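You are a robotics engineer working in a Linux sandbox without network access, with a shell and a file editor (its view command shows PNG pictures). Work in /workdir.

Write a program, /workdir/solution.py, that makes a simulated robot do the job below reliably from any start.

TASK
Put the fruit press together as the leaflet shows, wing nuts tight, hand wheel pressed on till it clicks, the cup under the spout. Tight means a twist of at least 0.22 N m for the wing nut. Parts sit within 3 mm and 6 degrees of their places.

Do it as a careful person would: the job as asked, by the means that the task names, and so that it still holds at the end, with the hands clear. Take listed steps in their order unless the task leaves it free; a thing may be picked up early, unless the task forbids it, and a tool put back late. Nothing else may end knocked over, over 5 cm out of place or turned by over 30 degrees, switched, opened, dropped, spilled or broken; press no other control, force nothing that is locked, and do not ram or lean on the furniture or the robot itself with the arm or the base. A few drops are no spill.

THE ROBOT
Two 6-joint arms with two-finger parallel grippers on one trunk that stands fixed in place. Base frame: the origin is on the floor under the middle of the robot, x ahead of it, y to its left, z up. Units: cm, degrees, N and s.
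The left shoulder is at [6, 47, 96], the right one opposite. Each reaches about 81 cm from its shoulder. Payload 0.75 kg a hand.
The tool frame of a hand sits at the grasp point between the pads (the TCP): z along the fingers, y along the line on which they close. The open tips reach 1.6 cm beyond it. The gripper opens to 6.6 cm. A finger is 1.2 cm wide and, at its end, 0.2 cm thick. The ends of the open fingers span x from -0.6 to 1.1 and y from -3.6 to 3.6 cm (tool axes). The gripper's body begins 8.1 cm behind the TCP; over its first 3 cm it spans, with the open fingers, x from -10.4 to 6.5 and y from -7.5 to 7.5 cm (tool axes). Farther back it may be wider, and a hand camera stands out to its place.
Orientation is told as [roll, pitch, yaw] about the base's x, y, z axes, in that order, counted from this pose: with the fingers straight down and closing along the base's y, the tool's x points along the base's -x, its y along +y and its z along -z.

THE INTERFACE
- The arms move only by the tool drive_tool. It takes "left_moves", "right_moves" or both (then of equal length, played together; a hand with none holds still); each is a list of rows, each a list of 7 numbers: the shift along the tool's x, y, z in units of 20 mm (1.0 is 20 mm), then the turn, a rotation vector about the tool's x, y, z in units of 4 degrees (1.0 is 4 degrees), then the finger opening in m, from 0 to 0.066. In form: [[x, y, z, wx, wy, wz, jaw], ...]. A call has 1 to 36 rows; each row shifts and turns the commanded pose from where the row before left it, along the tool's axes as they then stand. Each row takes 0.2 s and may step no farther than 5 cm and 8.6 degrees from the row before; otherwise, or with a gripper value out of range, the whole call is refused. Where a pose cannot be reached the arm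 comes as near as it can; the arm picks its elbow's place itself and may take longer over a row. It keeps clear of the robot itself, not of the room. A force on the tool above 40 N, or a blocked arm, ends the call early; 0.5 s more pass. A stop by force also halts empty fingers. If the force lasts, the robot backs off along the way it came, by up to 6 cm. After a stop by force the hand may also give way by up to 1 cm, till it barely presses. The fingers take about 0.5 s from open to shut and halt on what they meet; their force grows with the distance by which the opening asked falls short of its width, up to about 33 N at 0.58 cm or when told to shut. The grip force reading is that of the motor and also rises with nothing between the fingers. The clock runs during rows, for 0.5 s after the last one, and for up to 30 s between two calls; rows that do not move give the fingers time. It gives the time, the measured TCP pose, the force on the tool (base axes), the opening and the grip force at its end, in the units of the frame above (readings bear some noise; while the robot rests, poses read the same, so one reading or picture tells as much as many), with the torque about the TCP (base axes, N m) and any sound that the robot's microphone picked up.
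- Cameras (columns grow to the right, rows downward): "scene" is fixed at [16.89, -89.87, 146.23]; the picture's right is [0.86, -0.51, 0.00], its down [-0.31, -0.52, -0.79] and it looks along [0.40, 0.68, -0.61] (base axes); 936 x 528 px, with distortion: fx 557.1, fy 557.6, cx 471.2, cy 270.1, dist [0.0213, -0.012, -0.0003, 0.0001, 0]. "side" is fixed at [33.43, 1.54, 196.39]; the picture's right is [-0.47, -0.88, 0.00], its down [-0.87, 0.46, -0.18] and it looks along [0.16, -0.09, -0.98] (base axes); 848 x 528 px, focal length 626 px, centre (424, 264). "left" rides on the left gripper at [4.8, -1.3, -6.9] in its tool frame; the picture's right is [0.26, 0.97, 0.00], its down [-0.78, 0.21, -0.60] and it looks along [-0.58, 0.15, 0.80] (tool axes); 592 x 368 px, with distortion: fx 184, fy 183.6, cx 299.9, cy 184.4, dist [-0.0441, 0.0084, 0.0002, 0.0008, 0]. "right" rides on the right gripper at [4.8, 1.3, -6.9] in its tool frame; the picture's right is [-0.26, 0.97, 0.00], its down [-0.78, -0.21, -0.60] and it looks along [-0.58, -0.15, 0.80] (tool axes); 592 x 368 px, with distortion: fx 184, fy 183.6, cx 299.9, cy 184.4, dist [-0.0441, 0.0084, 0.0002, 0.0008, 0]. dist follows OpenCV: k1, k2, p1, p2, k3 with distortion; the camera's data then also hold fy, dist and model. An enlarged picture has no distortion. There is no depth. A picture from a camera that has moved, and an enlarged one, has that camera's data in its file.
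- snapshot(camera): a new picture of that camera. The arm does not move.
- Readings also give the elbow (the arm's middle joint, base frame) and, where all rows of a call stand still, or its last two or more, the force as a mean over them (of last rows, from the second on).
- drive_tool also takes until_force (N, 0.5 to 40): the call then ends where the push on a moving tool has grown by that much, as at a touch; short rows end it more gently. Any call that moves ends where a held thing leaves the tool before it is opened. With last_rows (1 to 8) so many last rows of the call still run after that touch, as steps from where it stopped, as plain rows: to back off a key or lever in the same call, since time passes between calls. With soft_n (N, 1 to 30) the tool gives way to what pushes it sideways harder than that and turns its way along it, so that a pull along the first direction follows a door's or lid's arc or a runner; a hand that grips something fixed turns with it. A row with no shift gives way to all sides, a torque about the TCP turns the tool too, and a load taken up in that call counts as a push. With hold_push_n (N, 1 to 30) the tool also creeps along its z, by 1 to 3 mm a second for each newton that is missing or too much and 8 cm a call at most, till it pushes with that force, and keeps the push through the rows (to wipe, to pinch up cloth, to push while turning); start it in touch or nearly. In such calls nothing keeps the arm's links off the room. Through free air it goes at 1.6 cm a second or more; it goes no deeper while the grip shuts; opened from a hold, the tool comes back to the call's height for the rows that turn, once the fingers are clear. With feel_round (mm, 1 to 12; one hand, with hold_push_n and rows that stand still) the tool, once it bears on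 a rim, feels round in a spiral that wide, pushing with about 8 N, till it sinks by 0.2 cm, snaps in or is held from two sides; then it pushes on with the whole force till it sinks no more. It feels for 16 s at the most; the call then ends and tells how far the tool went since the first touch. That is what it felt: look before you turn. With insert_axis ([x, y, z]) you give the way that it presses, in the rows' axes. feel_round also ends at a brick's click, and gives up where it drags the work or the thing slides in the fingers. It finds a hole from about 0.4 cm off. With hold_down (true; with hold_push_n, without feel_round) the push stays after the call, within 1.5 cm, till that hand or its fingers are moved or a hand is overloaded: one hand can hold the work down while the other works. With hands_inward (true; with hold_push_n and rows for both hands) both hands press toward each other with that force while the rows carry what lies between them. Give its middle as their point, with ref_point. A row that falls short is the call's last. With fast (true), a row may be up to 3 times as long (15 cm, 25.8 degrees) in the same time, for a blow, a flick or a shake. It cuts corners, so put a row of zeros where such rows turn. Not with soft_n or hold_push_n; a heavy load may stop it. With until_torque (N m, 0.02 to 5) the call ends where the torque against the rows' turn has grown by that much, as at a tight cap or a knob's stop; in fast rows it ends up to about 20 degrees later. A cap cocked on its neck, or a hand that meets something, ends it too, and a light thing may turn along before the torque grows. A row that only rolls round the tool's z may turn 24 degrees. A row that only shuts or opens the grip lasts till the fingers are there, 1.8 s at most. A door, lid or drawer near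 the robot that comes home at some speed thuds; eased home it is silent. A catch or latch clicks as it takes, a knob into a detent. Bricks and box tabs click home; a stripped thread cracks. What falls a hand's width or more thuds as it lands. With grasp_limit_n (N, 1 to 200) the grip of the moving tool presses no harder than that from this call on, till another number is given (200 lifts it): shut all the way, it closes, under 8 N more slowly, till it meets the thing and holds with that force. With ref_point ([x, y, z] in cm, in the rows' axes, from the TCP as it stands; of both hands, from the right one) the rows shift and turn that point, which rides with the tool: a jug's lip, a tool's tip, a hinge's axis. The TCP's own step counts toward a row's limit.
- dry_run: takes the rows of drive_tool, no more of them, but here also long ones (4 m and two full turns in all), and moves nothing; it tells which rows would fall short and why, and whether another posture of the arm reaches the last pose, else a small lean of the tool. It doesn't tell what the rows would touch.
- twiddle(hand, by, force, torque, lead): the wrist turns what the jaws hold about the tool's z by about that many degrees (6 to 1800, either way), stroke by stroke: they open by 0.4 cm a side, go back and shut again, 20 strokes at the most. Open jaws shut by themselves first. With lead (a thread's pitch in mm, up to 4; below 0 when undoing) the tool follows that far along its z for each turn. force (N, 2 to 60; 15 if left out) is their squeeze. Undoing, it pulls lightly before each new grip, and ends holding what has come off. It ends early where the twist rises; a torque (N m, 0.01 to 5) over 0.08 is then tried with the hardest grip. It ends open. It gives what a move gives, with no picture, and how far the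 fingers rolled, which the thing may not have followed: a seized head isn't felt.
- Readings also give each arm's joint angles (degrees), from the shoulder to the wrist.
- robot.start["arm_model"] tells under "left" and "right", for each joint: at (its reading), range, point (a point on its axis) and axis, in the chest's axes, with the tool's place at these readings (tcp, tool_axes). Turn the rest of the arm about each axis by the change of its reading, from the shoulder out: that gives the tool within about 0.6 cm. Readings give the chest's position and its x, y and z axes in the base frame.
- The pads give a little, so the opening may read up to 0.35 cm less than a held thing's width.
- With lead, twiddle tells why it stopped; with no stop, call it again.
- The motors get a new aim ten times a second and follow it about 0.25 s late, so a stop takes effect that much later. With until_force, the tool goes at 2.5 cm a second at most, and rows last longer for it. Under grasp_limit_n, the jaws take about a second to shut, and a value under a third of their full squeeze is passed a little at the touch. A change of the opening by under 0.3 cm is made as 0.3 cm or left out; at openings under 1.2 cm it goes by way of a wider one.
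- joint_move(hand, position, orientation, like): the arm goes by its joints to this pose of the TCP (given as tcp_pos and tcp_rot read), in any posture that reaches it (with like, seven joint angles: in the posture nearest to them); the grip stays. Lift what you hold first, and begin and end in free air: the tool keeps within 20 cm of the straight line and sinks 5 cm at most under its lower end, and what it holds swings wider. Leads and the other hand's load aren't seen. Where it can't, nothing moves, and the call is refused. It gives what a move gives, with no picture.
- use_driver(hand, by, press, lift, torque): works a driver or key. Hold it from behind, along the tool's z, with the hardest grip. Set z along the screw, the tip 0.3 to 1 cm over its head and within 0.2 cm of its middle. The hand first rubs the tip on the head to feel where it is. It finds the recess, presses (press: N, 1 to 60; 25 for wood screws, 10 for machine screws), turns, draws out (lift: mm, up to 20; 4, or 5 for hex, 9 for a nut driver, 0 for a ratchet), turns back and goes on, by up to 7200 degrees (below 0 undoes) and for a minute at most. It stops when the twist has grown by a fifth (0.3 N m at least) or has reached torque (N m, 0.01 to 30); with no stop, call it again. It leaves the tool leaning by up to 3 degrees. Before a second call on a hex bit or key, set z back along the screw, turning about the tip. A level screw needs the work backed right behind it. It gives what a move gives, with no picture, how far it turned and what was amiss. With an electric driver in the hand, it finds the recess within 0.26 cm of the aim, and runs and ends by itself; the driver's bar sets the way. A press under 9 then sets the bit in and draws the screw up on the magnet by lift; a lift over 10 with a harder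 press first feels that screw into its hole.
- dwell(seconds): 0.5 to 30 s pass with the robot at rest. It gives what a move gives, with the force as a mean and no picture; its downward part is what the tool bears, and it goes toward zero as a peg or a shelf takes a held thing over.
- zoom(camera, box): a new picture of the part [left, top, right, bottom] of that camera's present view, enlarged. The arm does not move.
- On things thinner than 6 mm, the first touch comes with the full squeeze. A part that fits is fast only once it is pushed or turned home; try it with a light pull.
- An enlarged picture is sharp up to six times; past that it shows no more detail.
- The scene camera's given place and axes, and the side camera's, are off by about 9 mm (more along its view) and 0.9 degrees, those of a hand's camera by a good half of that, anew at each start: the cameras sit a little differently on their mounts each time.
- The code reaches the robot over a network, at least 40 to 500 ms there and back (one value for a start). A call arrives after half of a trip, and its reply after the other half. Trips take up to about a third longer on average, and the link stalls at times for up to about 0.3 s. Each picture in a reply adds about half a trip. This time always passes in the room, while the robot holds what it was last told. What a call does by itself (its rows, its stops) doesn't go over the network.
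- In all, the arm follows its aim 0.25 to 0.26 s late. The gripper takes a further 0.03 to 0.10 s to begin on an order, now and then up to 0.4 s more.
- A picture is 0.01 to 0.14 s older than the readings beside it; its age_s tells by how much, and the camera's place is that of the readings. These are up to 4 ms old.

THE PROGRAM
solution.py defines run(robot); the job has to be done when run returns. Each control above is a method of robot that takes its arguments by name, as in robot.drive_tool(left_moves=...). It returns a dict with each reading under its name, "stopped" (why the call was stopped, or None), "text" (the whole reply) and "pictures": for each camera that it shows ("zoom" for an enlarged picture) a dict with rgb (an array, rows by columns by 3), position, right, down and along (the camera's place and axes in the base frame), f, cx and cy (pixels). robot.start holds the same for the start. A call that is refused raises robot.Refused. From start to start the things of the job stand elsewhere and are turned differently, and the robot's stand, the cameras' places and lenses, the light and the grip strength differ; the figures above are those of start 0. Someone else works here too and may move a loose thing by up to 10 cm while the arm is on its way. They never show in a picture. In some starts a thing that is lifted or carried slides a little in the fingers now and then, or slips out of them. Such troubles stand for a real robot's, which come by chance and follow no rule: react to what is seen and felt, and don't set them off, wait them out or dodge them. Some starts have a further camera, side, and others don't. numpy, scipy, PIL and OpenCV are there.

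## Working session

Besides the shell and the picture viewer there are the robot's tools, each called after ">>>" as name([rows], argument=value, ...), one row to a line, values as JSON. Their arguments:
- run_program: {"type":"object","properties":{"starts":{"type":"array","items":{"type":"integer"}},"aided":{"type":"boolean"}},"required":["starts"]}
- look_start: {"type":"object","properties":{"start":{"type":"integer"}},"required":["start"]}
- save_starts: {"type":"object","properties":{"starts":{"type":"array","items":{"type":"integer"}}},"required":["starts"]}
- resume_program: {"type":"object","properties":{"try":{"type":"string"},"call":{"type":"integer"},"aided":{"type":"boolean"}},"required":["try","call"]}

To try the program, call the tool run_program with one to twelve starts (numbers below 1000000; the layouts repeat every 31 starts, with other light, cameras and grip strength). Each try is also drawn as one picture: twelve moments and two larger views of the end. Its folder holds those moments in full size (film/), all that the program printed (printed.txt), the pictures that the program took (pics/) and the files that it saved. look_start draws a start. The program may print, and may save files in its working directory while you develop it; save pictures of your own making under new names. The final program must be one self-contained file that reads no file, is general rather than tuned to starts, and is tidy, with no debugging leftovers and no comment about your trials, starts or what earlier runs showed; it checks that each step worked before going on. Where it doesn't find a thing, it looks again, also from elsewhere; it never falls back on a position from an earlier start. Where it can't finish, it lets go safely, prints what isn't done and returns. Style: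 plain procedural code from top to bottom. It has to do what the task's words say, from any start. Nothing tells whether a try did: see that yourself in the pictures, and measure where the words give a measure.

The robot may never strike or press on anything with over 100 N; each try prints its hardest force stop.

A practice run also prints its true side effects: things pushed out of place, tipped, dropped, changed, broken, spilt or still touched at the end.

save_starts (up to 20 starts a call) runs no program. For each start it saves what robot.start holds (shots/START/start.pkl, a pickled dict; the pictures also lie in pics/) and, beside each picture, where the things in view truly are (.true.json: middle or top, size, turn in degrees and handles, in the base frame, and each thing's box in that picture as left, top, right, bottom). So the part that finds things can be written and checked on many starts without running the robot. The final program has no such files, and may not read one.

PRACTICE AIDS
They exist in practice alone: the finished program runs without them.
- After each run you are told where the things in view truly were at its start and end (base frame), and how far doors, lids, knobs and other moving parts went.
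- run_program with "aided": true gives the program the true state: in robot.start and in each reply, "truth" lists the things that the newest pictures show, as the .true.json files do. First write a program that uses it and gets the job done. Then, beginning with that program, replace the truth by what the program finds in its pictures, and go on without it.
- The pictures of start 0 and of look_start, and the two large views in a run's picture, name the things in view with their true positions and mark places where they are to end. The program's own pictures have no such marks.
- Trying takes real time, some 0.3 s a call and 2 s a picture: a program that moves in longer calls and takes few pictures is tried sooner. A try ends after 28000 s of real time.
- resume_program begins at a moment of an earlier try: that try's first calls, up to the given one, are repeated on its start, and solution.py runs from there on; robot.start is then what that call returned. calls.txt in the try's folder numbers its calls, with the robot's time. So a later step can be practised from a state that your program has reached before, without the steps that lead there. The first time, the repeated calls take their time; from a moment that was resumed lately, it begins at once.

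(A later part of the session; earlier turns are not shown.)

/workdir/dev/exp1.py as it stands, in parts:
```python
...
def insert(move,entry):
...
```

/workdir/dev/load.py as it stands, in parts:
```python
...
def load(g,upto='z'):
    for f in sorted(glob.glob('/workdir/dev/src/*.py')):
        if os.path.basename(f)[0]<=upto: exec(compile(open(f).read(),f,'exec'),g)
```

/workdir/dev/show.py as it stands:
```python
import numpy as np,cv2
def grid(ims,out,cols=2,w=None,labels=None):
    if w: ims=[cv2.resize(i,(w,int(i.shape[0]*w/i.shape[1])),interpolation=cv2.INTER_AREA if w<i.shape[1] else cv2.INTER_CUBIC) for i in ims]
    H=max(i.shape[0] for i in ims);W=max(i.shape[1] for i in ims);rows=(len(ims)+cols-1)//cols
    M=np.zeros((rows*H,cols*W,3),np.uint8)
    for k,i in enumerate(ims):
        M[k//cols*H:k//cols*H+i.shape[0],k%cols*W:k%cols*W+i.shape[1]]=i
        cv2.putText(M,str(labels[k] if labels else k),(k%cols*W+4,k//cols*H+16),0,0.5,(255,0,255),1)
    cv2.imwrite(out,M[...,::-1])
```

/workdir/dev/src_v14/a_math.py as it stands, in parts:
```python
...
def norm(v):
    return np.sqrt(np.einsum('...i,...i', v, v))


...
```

View /workdir/runs/070_start1026/film.png

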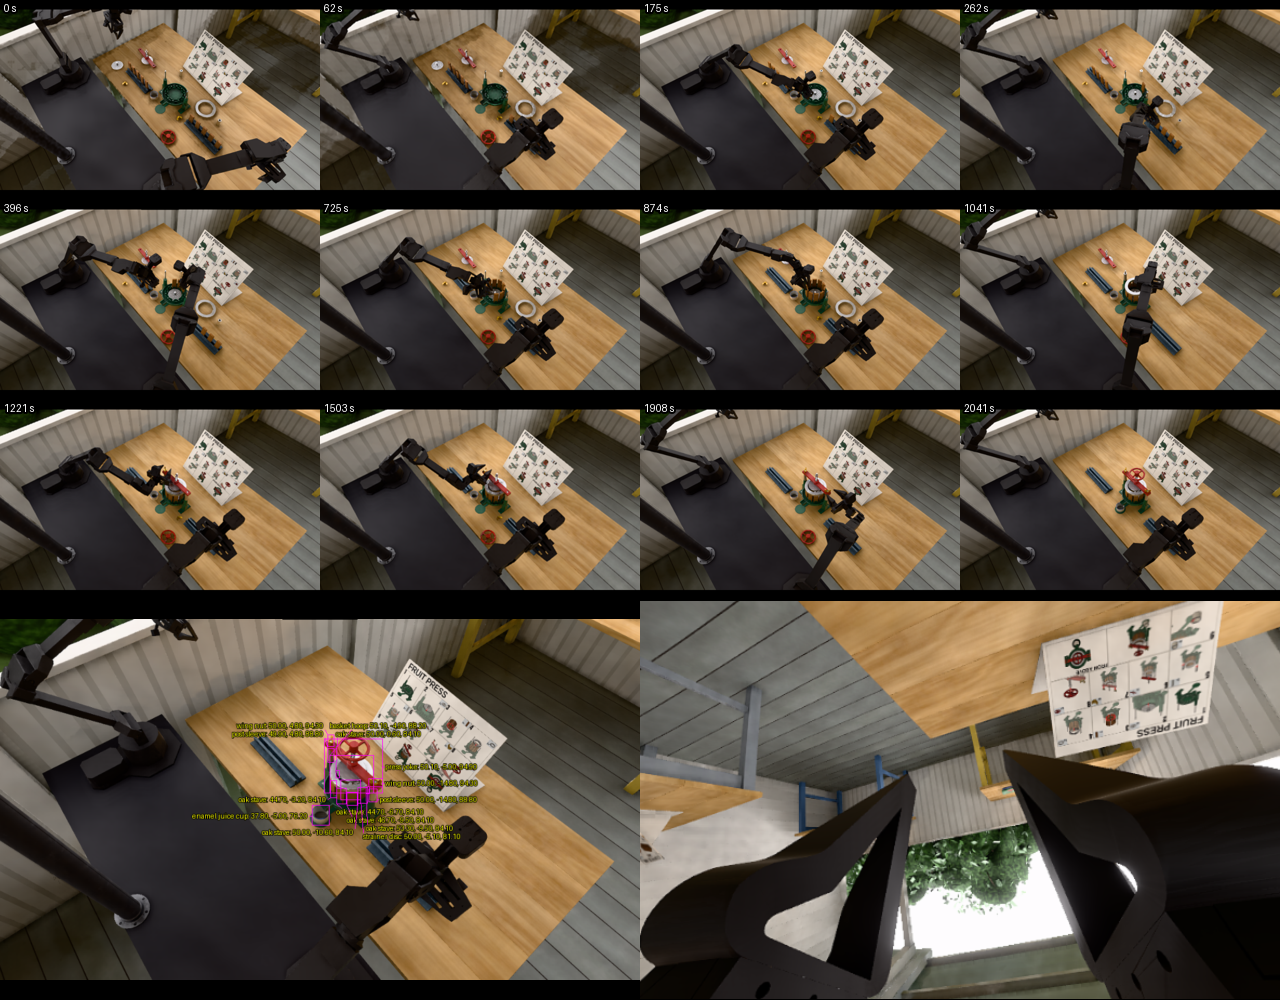

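```bash
cd /workdir; python - <<'E'
import glob
from PIL import Image
for s in range(1026,1036):
    f=sorted(glob.glob(f'runs/070_start{s}/film/*'))
    p=sorted(glob.glob(f'runs/070_start{s}/pics/*'))
    print(s,f[-1],Image.open(f[-1]).size,len(p),[x.split('/')[-1] for x in p[-6:]])
E
tail -12 runs/070_start1026/calls.txt | cut -c1-260; cat dev/pm.py
```

```text
1026 runs/070_start1026/film/11_2041s.png (640, 400) 554 ['970_zoom.json', '970_zoom.png', '971_zoom.json', '971_zoom.png', '972_zoom.json', '972_zoom.png']
1027 runs/070_start1027/film/11_2471s.png (640, 400) 806 ['994_zoom.json', '994_zoom.png', '995_scene.json', '995_scene.png', '996_side.json', '996_side.png']
1028 runs/070_start1028/film/11_2546s.png (640, 400) 616 ['988_side.json', '988_side.png', '995_zoom.json', '995_zoom.png', '999_zoom.json', '999_zoom.png']
1029 runs/070_start1029/film/11_2803s.png (640, 400) 738 ['985_side.json', '985_side.png', '991_zoom.json', '991_zoom.png', '995_zoom.json', '995_zoom.png']
1030 runs/070_start1030/film/11_3569s.png (640, 400) 904 ['989_zoom.json', '989_zoom.png', '992_zoom.json', '992_zoom.png', '997_zoom.json', '997_zoom.png']
1031 runs/070_start1031/film/11_2722s.png (640, 400) 662 ['879_zoom.json', '879_zoom.png', '880_zoom.json', '880_zoom.png', '881_zoom.json', '881_zoom.png']
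1032 runs/070_start1032/film/11_2342s.png (640, 400) 762 ['867_zoom.json', '867_zoom.png', '868_zoom.json', '868_zoom.png', '869_zoom.json', '869_zoom.png']
1033 runs/070_start1033/film/11_2582s.png (640, 400) 640 ['833_zoom.json', '833_zoom.png', '834_zoom.json', '834_zoom.png', '835_zoom.json', '835_zoom.png']
1034 runs/070_start1034/film/11_2192s.png (640, 400) 560 ['992_zoom.json', '992_zoom.png', '993_scene.json', '993_scene.png', '994_side.json', '994_side.png']
1035 runs/070_start1035/film/11_2650s.png (640, 400) 724 ['967_zoom.json', '967_zoom.png', '968_zoom.json', '968_zoom.png', '969_zoom.json', '969_zoom.png']
1174 2018.3 s zoom
1175 2021.1 s drive_tool
1176 2023.5 s drive_tool
1177 2026.0 s drive_tool
1178 2028.4 s drive_tool
1179 2029.9 s drive_tool
1180 2032.5 s drive_tool
1181 2033.5 s drive_tool
1182 2033.7 s zoom
1183 2033.9 s zoom
1184 2035.4 s drive_tool
1185 2040.5 s drive_tool
# montage of an unaided run's pictures:  pm.py run lo hi [kinds] [cols] [w]
import sys,glob,re,json,cv2,numpy as np
from show import grid
run=glob.glob('/workdir/runs/'+sys.argv[1]+'*')[-1];lo,hi=int(sys.argv[2]),int(sys.argv[3])
kinds=sys.argv[4].split(',') if len(sys.argv)>4 and sys.argv[4]!='all' else None
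cols=int(sys.argv[5]) if len(sys.argv)>5 else 4;w=int(sys.argv[6]) if len(sys.argv)>6 else 400
F=sorted((int(re.match(r'\d+',f.split('/')[-1]).group()),f) for f in glob.glob(run+'/pics/*.png'))
F=[(n,f) for n,f in F if lo<=n<=hi and (not kinds or any(k in f.split('/')[-1] for k in kinds))]
ims=[]
for n,f in F:
    im=cv2.imread(f)[...,::-1]
    if len(sys.argv)>7:
        j=json.load(open(f[:-3]+'json'));p=np.array(eval(sys.argv[7]),float)-j['position']
        z=p@j['along'];u=j['cx']+j['f']*(p@j['right'])/z;v=j['cy']+j['f']*(p@j['down'])/z;r=j['f']*float(sys.argv[8])/z
        im=cv2.resize(cv2.getRectSubPix(np.ascontiguousarray(im),(int(2*r),int(2*r)),(u,v)),(w,w),interpolation=cv2.INTER_CUBIC)
    ims.append(im)
grid(ims,'/workdir/pics/m.jpg',cols,w,[n for n,f in F]);print(len(F))
```

```bash
cd /workdir; cat > dev/ends.py <<'E'
# last pictures of each run in which the press is in view
import sys,glob,re,json,cv2,numpy as np
sys.path.insert(0,'/workdir/dev')
from show import grid
P={1026:(50,-5),1027:(50,-10),1028:(50,-5),1029:(60,-10),1030:(65,5),1031:(55,-10),1032:(55,0),1033:(55,5),1034:(45,0),1035:(55,-10)}
for s,(x,y) in P.items():
    run=f'/workdir/runs/070_start{s}'
    F=sorted((int(re.match(r'\d+',f.split('/')[-1]).group()),f) for f in glob.glob(run+'/pics/*.png'))
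    out=[]
    for n,f in F[-40:]:
        j=json.load(open(f[:-3]+'json'));im=cv2.imread(f)
        out.append((n,f.split('_')[-1][:-4],int(j['f']),[int(v) for v in j['position']]))
    print(s,len(open(run+'/calls.txt').readlines()),out[-14:])
E
python dev/ends.py
```

```text
1026 1185 [(1182, 'zoom', 2995, [19, 7, 199]), (1201, 'zoom', 3358, [0, -53, 181]), (1202, 'zoom', 419, [45, -16, 107]), (1203, 'zoom', 3009, [19, 7, 199]), (1204, 'scene', 560, [0, -53, 181]), (1205, 'side', 501, [19, 7, 199]), (1210, 'zoom', 357, [36, 12, 87]), (1214, 'zoom', 393, [36, 12, 83]), (1219, 'zoom', 418, [36, 11, 84]), (1222, 'zoom', 453, [26, -2, 85]), (1226, 'zoom', 3351, [0, -53, 181]), (1227, 'zoom', 364, [30, -2, 82]), (1235, 'zoom', 3351, [0, -53, 181]), (1236, 'zoom', 436, [28, -1, 85])]
1027 1519 [(1536, 'zoom', 369, [39, -9, 108]), (1537, 'zoom', 3659, [70, -41, 218]), (1538, 'scene', 690, [-13, 61, 195]), (1539, 'side', 610, [70, -41, 218]), (1543, 'zoom', 351, [34, -2, 86]), (1546, 'zoom', 366, [35, -1, 83]), (1551, 'zoom', 405, [35, -1, 84]), (1554, 'zoom', 446, [27, -11, 85]), (1559, 'zoom', 4126, [-13, 61, 195]), (1560, 'zoom', 366, [31, -10, 82]), (1561, 'zoom', 3642, [70, -41, 218]), (1569, 'zoom', 4126, [-13, 61, 195]), (1570, 'zoom', 439, [29, -11, 85]), (1571, 'zoom', 3642, [70, -41, 218])]
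1028 1344 [(1337, 'zoom', 453, [27, -3, 85]), (1342, 'zoom', 362, [31, -3, 82]), (1351, 'zoom', 367, [31, -3, 82]), (1354, 'zoom', 854, [35, -29, 79]), (1363, 'zoom', 852, [35, -29, 79]), (1364, 'zoom', 370, [30, -4, 81]), (1373, 'zoom', 841, [35, -29, 79]), (1374, 'zoom', 364, [30, -4, 82]), (1377, 'zoom', 827, [35, -29, 79]), (1388, 'zoom', 841, [35, -29, 79]), (1389, 'zoom', 367, [30, -3, 81]), (1397, 'zoom', 891, [35, -29, 79]), (1398, 'zoom', 463, [28, -3, 84]), (1399, 'zoom', 3144, [18, -10, 196])]
1029 1644 [(1662, 'zoom', 715, [23, 45, 119]), (1663, 'zoom', 3770, [64, 0, 200]), (1664, 'scene', 667, [10, -77, 163]), (1665, 'side', 649, [64, 0, 200]), (1669, 'zoom', 351, [41, -2, 86]), (1673, 'zoom', 386, [41, -2, 84]), (1679, 'zoom', 392, [42, -1, 84]), (1682, 'zoom', 439, [37, -10, 85]), (1686, 'zoom', 3995, [10, -77, 163]), (1687, 'zoom', 353, [40, -9, 82]), (1688, 'zoom', 3880, [64, 0, 200]), (1696, 'zoom', 3991, [10, -77, 163]), (1697, 'zoom', 420, [38, -11, 85]), (1698, 'zoom', 3898, [64, 0, 200])]
1030 1818 [(1838, 'zoom', 414, [63, 42, 84]), (1843, 'zoom', 430, [65, 42, 84]), (1846, 'zoom', 456, [42, 6, 85]), (1850, 'zoom', 4068, [13, -72, 211]), (1851, 'zoom', 393, [45, 5, 82]), (1860, 'zoom', 4068, [13, -72, 211]), (1861, 'zoom', 378, [45, 5, 82]), (1864, 'zoom', 1082, [57, -26, 89]), (1865, 'zoom', 4068, [13, -72, 211]), (1866, 'zoom', 380, [45, 5, 82]), (1874, 'zoom', 4068, [13, -72, 211]), (1875, 'zoom', 1082, [58, -26, 90]), (1876, 'zoom', 467, [43, 6, 84]), (1877, 'zoom', 2970, [69, -1, 203])]
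1031 1410 [(1433, 'zoom', 3116, [28, -62, 180]), (1434, 'zoom', 421, [45, -18, 104]), (1435, 'zoom', 3014, [26, 17, 198]), (1436, 'scene', 520, [28, -62, 180]), (1437, 'side', 504, [26, 17, 198]), (1442, 'zoom', 386, [32, 35, 83]), (1446, 'zoom', 407, [34, 35, 80]), (1451, 'zoom', 417, [35, 36, 81]), (1454, 'zoom', 401, [32, -5, 83]), (1458, 'zoom', 3116, [28, -62, 180]), (1459, 'zoom', 377, [35, -5, 79]), (1467, 'zoom', 3116, [28, -62, 180]), (1468, 'zoom', 449, [33, -3, 81]), (1469, 'zoom', 3029, [26, 17, 198])]
1032 1380 [(1398, 'zoom', 2884, [35, -83, 153]), (1399, 'zoom', 651, [41, 2, 96]), (1400, 'zoom', 2608, [48, -14, 198]), (1401, 'scene', 482, [35, -83, 153]), (1402, 'side', 434, [48, -14, 198]), (1407, 'zoom', 338, [34, -4, 86]), (1410, 'zoom', 339, [35, -3, 83]), (1415, 'zoom', 347, [33, -3, 83]), (1419, 'zoom', 390, [32, -2, 85]), (1423, 'zoom', 2884, [35, -83, 153]), (1424, 'zoom', 325, [35, -2, 82]), (1431, 'zoom', 2884, [35, -83, 153]), (1432, 'zoom', 394, [34, -4, 84]), (1433, 'zoom', 2608, [48, -14, 198])]
1033 1367 [(1383, 'zoom', 2978, [28, -66, 165]), (1384, 'zoom', 461, [43, -1, 103]), (1385, 'zoom', 718, [23, 45, 120]), (1386, 'zoom', 3791, [26, 0, 196]), (1387, 'scene', 497, [28, -66, 165]), (1388, 'side', 679, [26, 0, 196]), (1393, 'zoom', 369, [28, -2, 86]), (1397, 'zoom', 407, [29, -1, 83]), (1403, 'zoom', 426, [29, 0, 84]), (1406, 'zoom', 448, [32, 2, 85]), (1411, 'zoom', 366, [36, 1, 82]), (1419, 'zoom', 2975, [28, -66, 165]), (1420, 'zoom', 449, [34, 0, 85]), (1421, 'zoom', 4058, [26, 0, 196])]
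1034 1237 [(1256, 'zoom', 372, [41, 10, 108]), (1257, 'zoom', 2902, [13, -18, 187]), (1258, 'scene', 709, [-41, -77, 223]), (1259, 'side', 483, [13, -18, 187]), (1263, 'zoom', 314, [29, 14, 87]), (1267, 'zoom', 337, [30, 14, 84]), (1273, 'zoom', 356, [30, 13, 84]), (1277, 'zoom', 394, [22, 3, 86]), (1282, 'zoom', 4241, [-41, -77, 223]), (1283, 'zoom', 334, [25, 2, 82]), (1284, 'zoom', 2902, [13, -18, 187]), (1292, 'zoom', 4241, [-41, -77, 223]), (1293, 'zoom', 400, [23, 4, 85]), (1294, 'zoom', 2902, [13, -18, 187])]
1035 1477 [(1496, 'zoom', 3421, [25, 87, 156]), (1497, 'zoom', 457, [42, -10, 106]), (1498, 'zoom', 4220, [22, -16, 203]), (1499, 'scene', 570, [25, 87, 156]), (1500, 'side', 703, [22, -16, 203]), (1504, 'zoom', 441, [40, -24, 90]), (1508, 'zoom', 445, [39, -24, 87]), (1513, 'zoom', 461, [38, -24, 87]), (1516, 'zoom', 403, [39, -10, 89]), (1520, 'zoom', 3412, [25, 87, 156]), (1521, 'zoom', 459, [42, -10, 85]), (1529, 'zoom', 3415, [25, 87, 156]), (1530, 'zoom', 427, [41, -10, 89]), (1531, 'zoom', 4220, [22, -16, 203])]
```

```bash
cd /workdir; cat > dev/ends.py <<'E'
import sys,glob,re,json,cv2,numpy as np
sys.path.insert(0,'/workdir/dev')
from show import grid
P={1026:(50,-5),1027:(50,-10),1028:(50,-5),1029:(60,-10),1030:(65,5),1031:(55,-10),1032:(55,0),1033:(55,5),1034:(45,0),1035:(55,-10)}
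def crop(f,p,rad,w=380):
    im=cv2.imread(f)[...,::-1];j=json.load(open(f[:-3]+'json'));p=np.array(p,float)-j['position']
    z=p@j['along'];u=j['cx']+j['f']*(p@j['right'])/z;v=j['cy']+j['f']*(p@j['down'])/z;r=j['f']*rad/z
    return cv2.resize(cv2.getRectSubPix(np.ascontiguousarray(im),(int(2*r),int(2*r)),(u,v)),(w,w),interpolation=cv2.INTER_CUBIC)
def aim(f):
    j=json.load(open(f[:-3]+'json'));im=cv2.imread(f);h,w=im.shape[:2]
    d=np.array(j['along'])+np.array(j['right'])*(w/2-j['cx'])/j['f']+np.array(j['down'])*(h/2-j['cy'])/j['f']
    return np.array(j['position']),d/np.linalg.norm(d)
def sq(f,w=380):
    im=cv2.imread(f)[...,::-1];h,ww=im.shape[:2];m=min(h,ww)
    return cv2.resize(im[(h-m)//2:(h+m)//2,(ww-m)//2:(ww+m)//2],(w,w))
for part,ss in enumerate((list(P)[:5],list(P)[5:])):
  rows=[[],[],[]];lab=[]
  for s in ss:
    x,y=P[s];run=f'/workdir/runs/070_start{s}'
    F=[f for n,f in sorted((int(re.match(r'\d+',f.split('/')[-1]).group()),f) for f in glob.glob(run+'/pics/*.png'))]
    sc=[f for f in F if 'scene' in f][-1]
    rows[0].append(crop(sc,(x,y,89),17))
    W=[]
    for f in F[-70:]:
        if 'zoom' in f:
            c,d=aim(f);q=np.array([x,y,100])-c
            if np.linalg.norm(q-(q@d)*d)<3 and q@d>0: W.append((np.linalg.norm(q),f))
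    near=[f for r,f in W if r<30];far=[f for r,f in W if r>=30]
    rows[1].append(sq(near[-1]));rows[2].append(sq([f for r,f in W if r>=30 and abs(aim(f)[1][2])<0.95][-1] if any(r>=30 and abs(aim(f)[1][2])<0.95 for r,f in W) else far[-1]))
    lab.append(s)
  grid(rows[0]+rows[1]+rows[2],f'/workdir/pics/end{part}.jpg',5,380,lab*3)
E
python dev/ends.py
```

```text
(no output)
```

View /workdir/pics/end0.jpg

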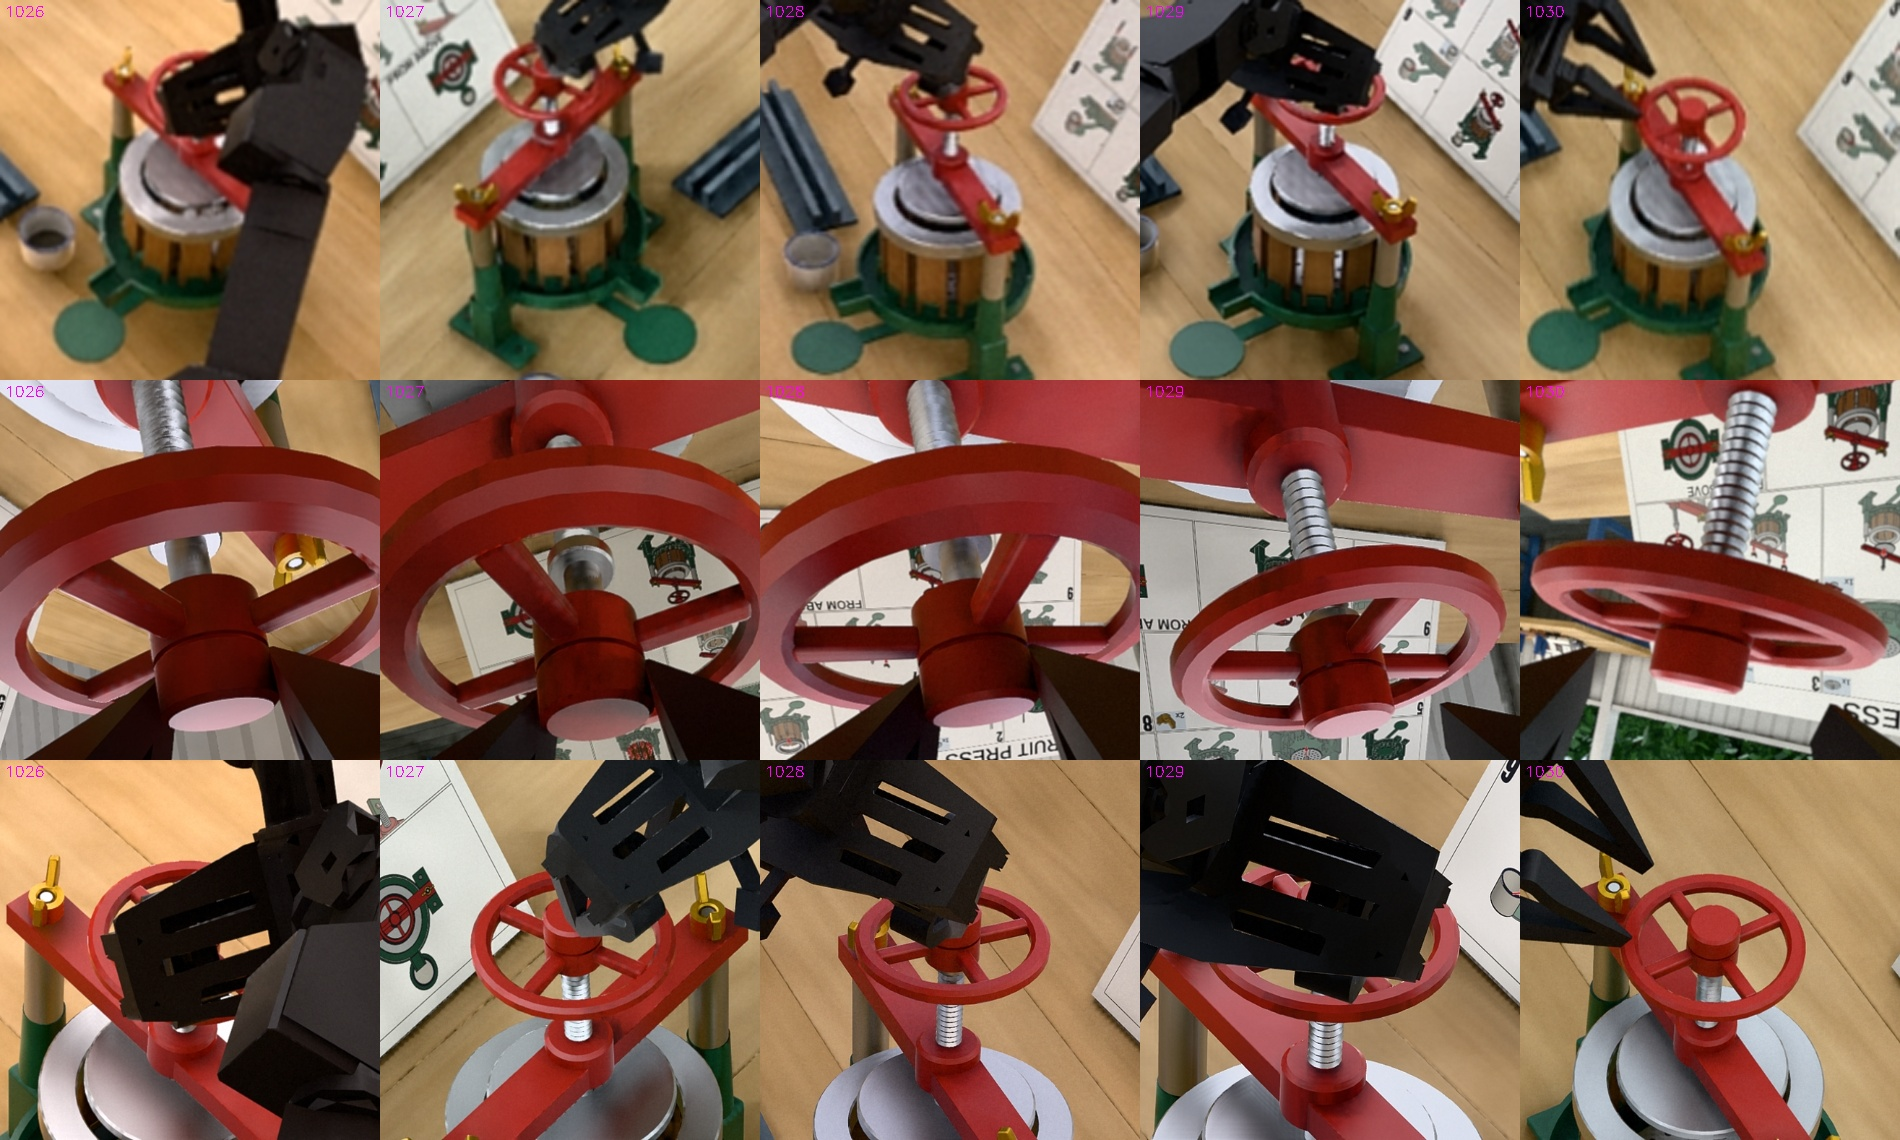

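View /workdir/pics/end1.jpg

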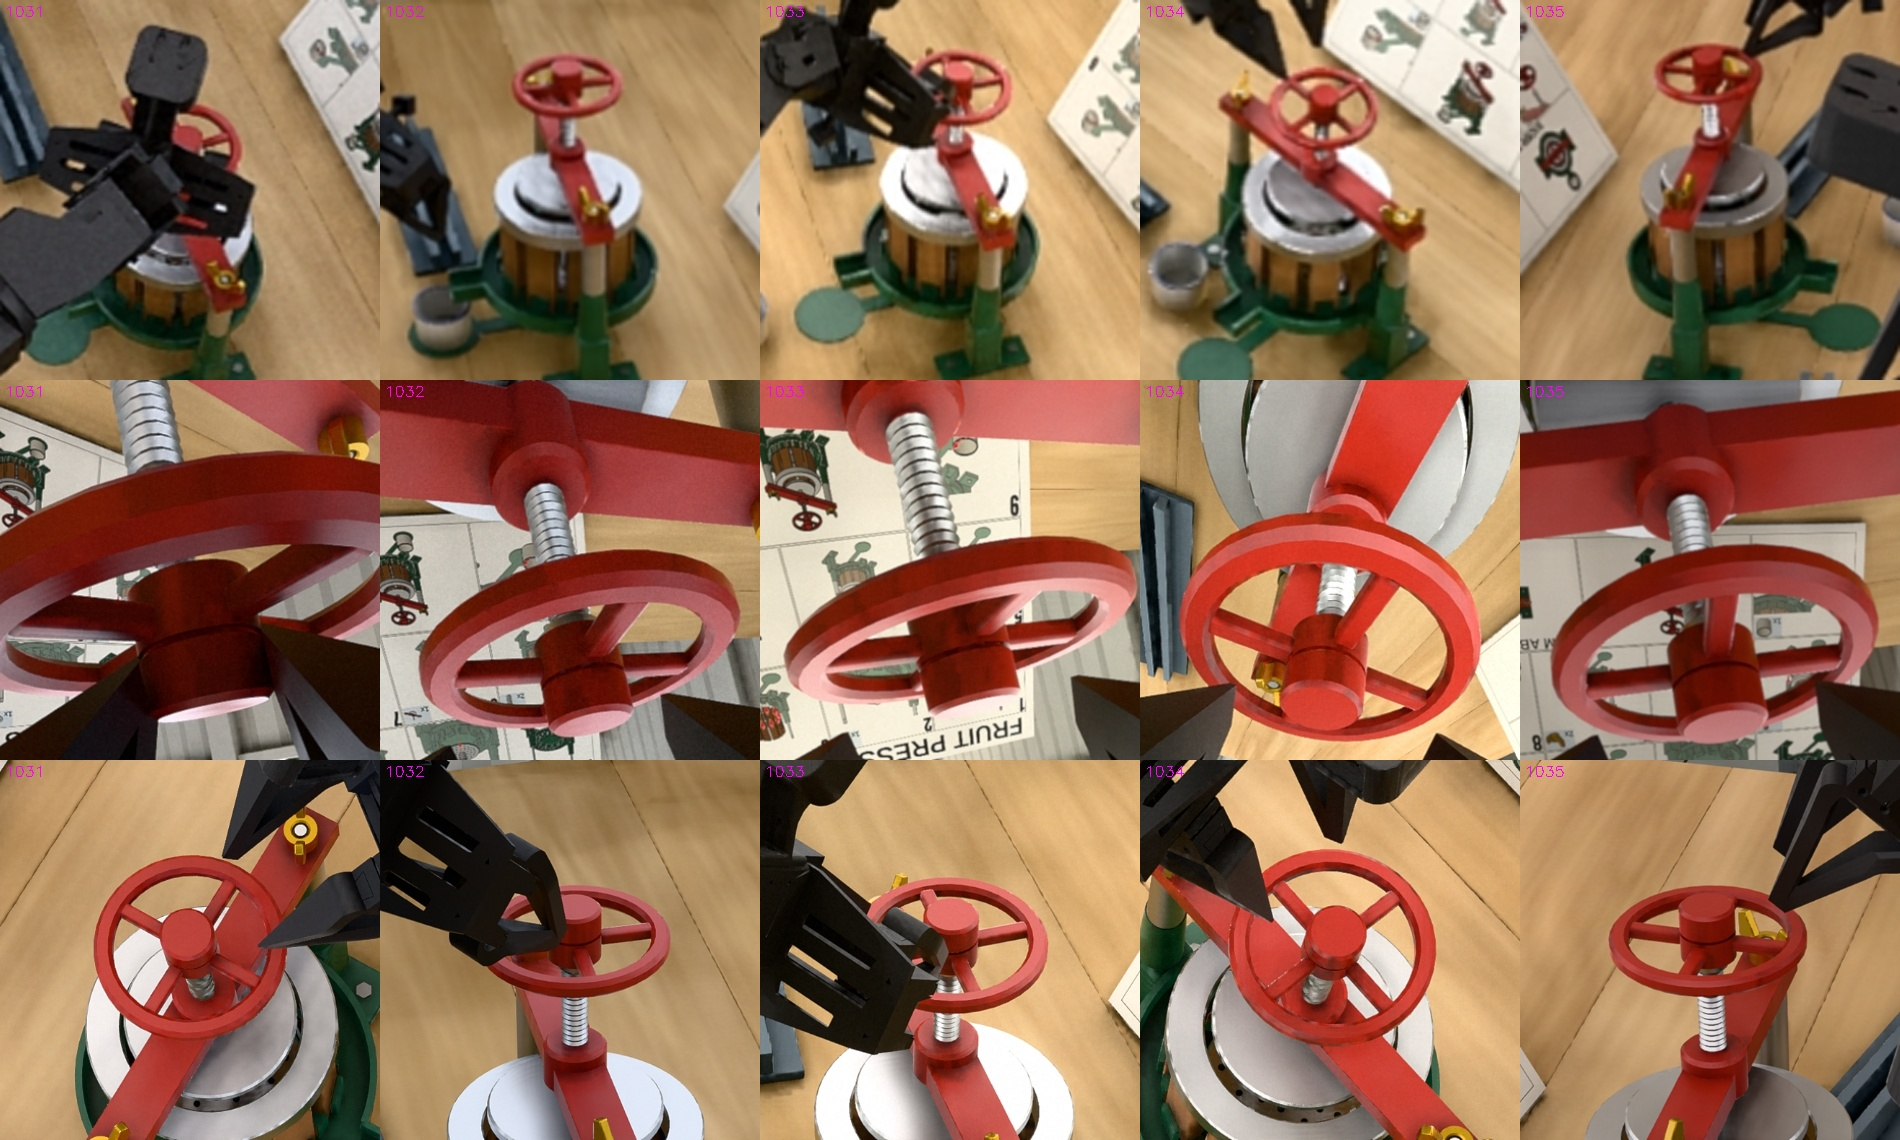

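```bash
cd /workdir; python - <<'E'
import glob,sys,cv2
sys.path.insert(0,'dev')
from show import grid
ims=[cv2.imread(sorted(glob.glob(f'runs/070_start{s}/film/*'))[-1])[...,::-1] for s in range(1026,1036)]
grid(ims,'/workdir/pics/end2.jpg',3,640,list(range(1026,1036)))
E
for s in $(seq 1026 1035); do echo "$s: $(grep -c 'is tight' runs/070_start$s/printed.txt) tight, $(grep -c clicked runs/070_start$s/printed.txt) click, $(grep -c 'slipped' runs/070_start$s/printed.txt) slip"; done; cat dev/src/l_fasten.py
```

```text
1026: 2 tight, 1 click, 0 slip
1027: 2 tight, 1 click, 1 slip
1028: 2 tight, 1 click, 0 slip
1029: 2 tight, 1 click, 0 slip
1030: 2 tight, 1 click, 0 slip
1031: 2 tight, 1 click, 0 slip
1032: 2 tight, 1 click, 0 slip
1033: 2 tight, 1 click, 0 slip
1034: 2 tight, 1 click, 0 slip
1035: 2 tight, 1 click, 1 slip


# ---------------------------------------------------------------- wing nuts and hand wheel
# A nut is turned by the level hand, which swings about the post and takes a new grip for each stroke.

PILOT, PITCH, NUT_TRAVEL, WING_HEIGHT = 0.13, 0.125, 0.92, 1.7
MOST_TWIST, ENOUGH_TWIST, PRYING_TWIST, SLIPPING_TWIST, FIRST_TURN = 0.7, 0.42, 0.27, 0.2, 66


def post_top(side):
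    return place(world.base) @ at(0, side * POST_Y, POST_TOP)


def level_tool(side, azimuth, height):
    """The tool that reaches past the post from that side, its pads that high over the post's top."""
    R = turns(2, azimuth + 180) @ turns(1, 90)
    return post_top(side) @ pose(R, Z * height - R @ [PAD_X_OFFSET, 0, -0.4])


def azimuth_of(arm):
    return heading(place(world.base)[:3, :3].T @ -tool_pose(arm)[:3, 2]) % 360


def swing_range(arm, side):
    """The least and the greatest azimuth from which the level hand can work at the post."""
    others = scenery(shapes_of([t for t in world.things if t.kind is not NUT and not t.hand]) + room())
    middle, ends = heading(apply(inverse(post_top(side)), arm.shoulder)) % 360, []
    for sign in (-1, 1):
        reach, q = 0, NEUTRAL
        while reach < 66:
            q = joints_for(arm, level_tool(side, middle + sign * (reach + 2), 0.85), q)
            if strain(arm, q) == np.inf or room_left(arm, q, 5.2, others) < TIGHT:
                break
            reach += 2
        ends.append(middle + sign * reach)
    return ends


def nut_arm(side):
    return max(world.arms, key=lambda arm: np.ptp(swing_range(arm, side)) + side * arm.shoulder[1] / 4)


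def nut_seat(side=1):
    return seat(at(0, side * POST_Y, POST_TOP - PILOT), ROUND, PILOT, grips=NUT.square_grips, finish=lambda move: start_thread(move, side),
                swings=[about_post(side, share * FIRST_TURN) for share in (1 / 3, 2 / 3, 1)])


def about_post(side, turn):
    """The motion that screws a nut that far down the post."""
    return post_top(side) @ at(yaw=-turn) @ inverse(post_top(side))


def start_thread(move, side):
    """Turn the held nut on the post's tip, pressing lightly; a pull tells whether the thread has taken."""
    arm = move.arm
    arc = [shifted(about_post(side, turn) @ tool_pose(arm), -0.4 * Z) for turn in np.linspace(0, FIRST_TURN, 24)]
    glide(arm, *arc)
    down = tool_pose(arm)
    glide(arm, shifted(down, Z * 0.9))
    if tool_pose(arm)[2, 3] - down[2, 3] < 0.35:
        move.put.spot.homes = about_post(side, FIRST_TURN) @ np.array(move.put.spot.homes)
        return True
    glide(arm, *[shifted(T, Z * 1.3) for T in arc[::-1]])
    return False


def swing(arm, side, azimuth, height, jaw, **options):
    """Swing the level hand about the post, or about the nut where it has hold of it; tells the twist that the arm then reads."""
    start, postures = azimuth_of(arm), [true_joints(arm)]
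    meant = level_tool(side, start, height)
    drawn = meant[:3, :3] @ ((inverse(meant) @ tool_pose(arm))[:3, 3] * [0, 1, 0.5]) * (0.2 < arm.opening < 4)
    for share in easing(int(abs(azimuth - start) / 7.2) + 3):
        postures.append(joints_for(arm, shifted(level_tool(side, start + (azimuth - start) * share, height), drawn), postures[-1]))
    arm.jaw = jaw
    reply = drive(arm, aims_for(arm, postures[1:]), jaw == 0, **options)
    if reply['stopped']:
        return np.inf if 'torque' in reply['stopped'] else np.nan
    return reply[arm.name + '_ft_torque'][2]


def take_hold(arm, side, azimuth, level):
    """Swing the open hand back and shut it on the nut. What it misses after a stop tells the command that the robot has set."""
    goal, hub = level_tool(side, azimuth, level), apply(post_top(side), Z * level)
    for attempt in range(8):
        swing(arm, side, azimuth, level, 5.2)
        miss = gap(tool_pose(arm), goal)
        if arm.astray:
            arm.aim, arm.astray = arm.aim - correction(arm, miss, hub), False
        else:
            learn(arm, 0.5 * miss, hub)
        if norm(miss[:3]) < 0.45 + 0.1 * attempt and not shut(arm, 22)['stopped'] and arm.opening > 0.3:
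            return True
        set_jaws(arm, 5.2, may_stop=True, grasp_limit_n=200)
        swing(arm, side, azimuth - 25, level, 5.2)
    return False


def stroke(arm, side, level, steps, idle):
    """Turn the held nut step by step. Tells 1 if it resists and pries the jaws apart, or 0.5 if they slip on the tips of its wings,
    and the twist. A twist in the last step alone may come from the hand brushing the spindle."""
    narrowest, slipping = arm.opening, False
    for azimuth, readings in zip(steps, idle):
        reading = swing(arm, side, azimuth, level, 0, grasp_limit_n=200 if arm.opening > 1.6 else 22, until_torque=MOST_TWIST)
        twist, narrowest = reading - np.median(readings), min(narrowest, arm.opening)
        if arm.opening > 1.35 and (twist > PRYING_TWIST and arm.opening > narrowest + 0.3 or twist > ENOUGH_TWIST and azimuth > steps[-1]):
            return 1, min(twist, MOST_TWIST)
        if not twist < ENOUGH_TWIST:
            break
        if slipping and twist > SLIPPING_TWIST:
            return 0.5, twist
        slipping = arm.opening > 2.9 and twist > SLIPPING_TWIST
        readings += [reading] if twist < SLIPPING_TWIST else []
    return 0, 0.0


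def tighten(arm, nut, side, allowance):
    """Run the nut down stroke by stroke until the twist has grown well over that of the idle swing, and see that it is down on the yoke."""
    low, high = swing_range(arm, side)
    steps, proof = np.linspace(high, low, 2 + int((high - low) / 15))[1:], 0
    depth = post_top(side)[2, 3] - place(nut)[2, 3]
    park(other_arm(arm))
    set_jaws(arm, 5.2, may_stop=True, grasp_limit_n=200)
    tool = level_tool(side, (low + high) / 2, WING_HEIGHT - depth)
    near(arm, tool, -4.5 * tool[:3, 2], NEUTRAL)
    glide(arm, shifted(tool, -4.5 * tool[:3, 2]), tool)
    swing(arm, side, high, WING_HEIGHT - depth, 5.2)
    idle = [[swing(arm, side, azimuth, WING_HEIGHT - depth, 5.2)] for azimuth in steps]
    for _ in range(48):
        if proof >= 1 or not take_hold(arm, side, high, WING_HEIGHT - depth):
            break
        over_hub = arm.opening < 0.7
        more, twist = stroke(arm, side, WING_HEIGHT - depth, steps, idle)
        proof += more
        depth = NUT_TRAVEL if proof else min(depth + PITCH * ((0.5 if high - low > 105 else 0.25) + over_hub), NUT_TRAVEL)
        reseat(nut, post_top(side) @ at(z=-depth, yaw=azimuth_of(arm) + 90 * (arm.opening > 2.9)), [0.05, 0.05, 0.25, 1, 1, 15])
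        if proof:
            rest(arm)
        set_jaws(arm, 5.2, may_stop=True, grasp_limit_n=200)
    run_back(arm, -4.5 * tool_pose(arm)[:3, 2])
    arm.astray = True
    inspect(nut, [0, 0, 0.3, 0, 0, 20])
    depth = post_top(side)[2, 3] - place(nut)[2, 3]
    if proof < 1 or depth < NUT_TRAVEL - allowance:
        raise Setback('the wing nut is still loose')
    print(f'a wing nut is tight: {twist:.2f} N m, {10 * depth:.1f} mm down its post')


def wheel_seat():
    yoke = next((thing for thing in world.things if thing.kind is YOKE and thing.seated), None)
    return seat(at(z=PIN_FOOT + YOKE_HOME * (not yoke)), WHEEL.alike, PIN_TOP - PIN_FOOT, anchor=yoke, finish=press_home)


def press_home(move):
    """Push the held wheel down, harder and harder until it clicks, righting any tilt and sideways push on the way."""
    arm, hub = move.arm, place(move.thing)[:3, 3]
    reply = rest(arm)
    start, upright = arm.aim, tool_pose(arm)
    for force in np.minimum(np.arange(4, 46, 2.5), 36):
        surplus = (reply[arm.name + '_ft_force'] - Z * force) * [0.5, 0.5, 0.9]
        tilt = gap(tool_pose(arm), upright) * [0, 0, 0, 1, 1, 1]
        aim = arm.aim + bracing(arm, arm.q, surplus, hub - upright[:3, 3]) + correction(arm, tilt, hub)
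        reply = drive(arm, np.linspace(arm.aim, aim, 4)[[1, 2, 3, 3]], True)
        clicked = 'snap' in reply['text'] or 'click' in reply['text']
        if clicked or reply['stopped']:
            break
    drive(arm, np.linspace(arm.aim, start, 7), True)
    if clicked:
        print('the hand wheel has clicked')
    return clicked
```

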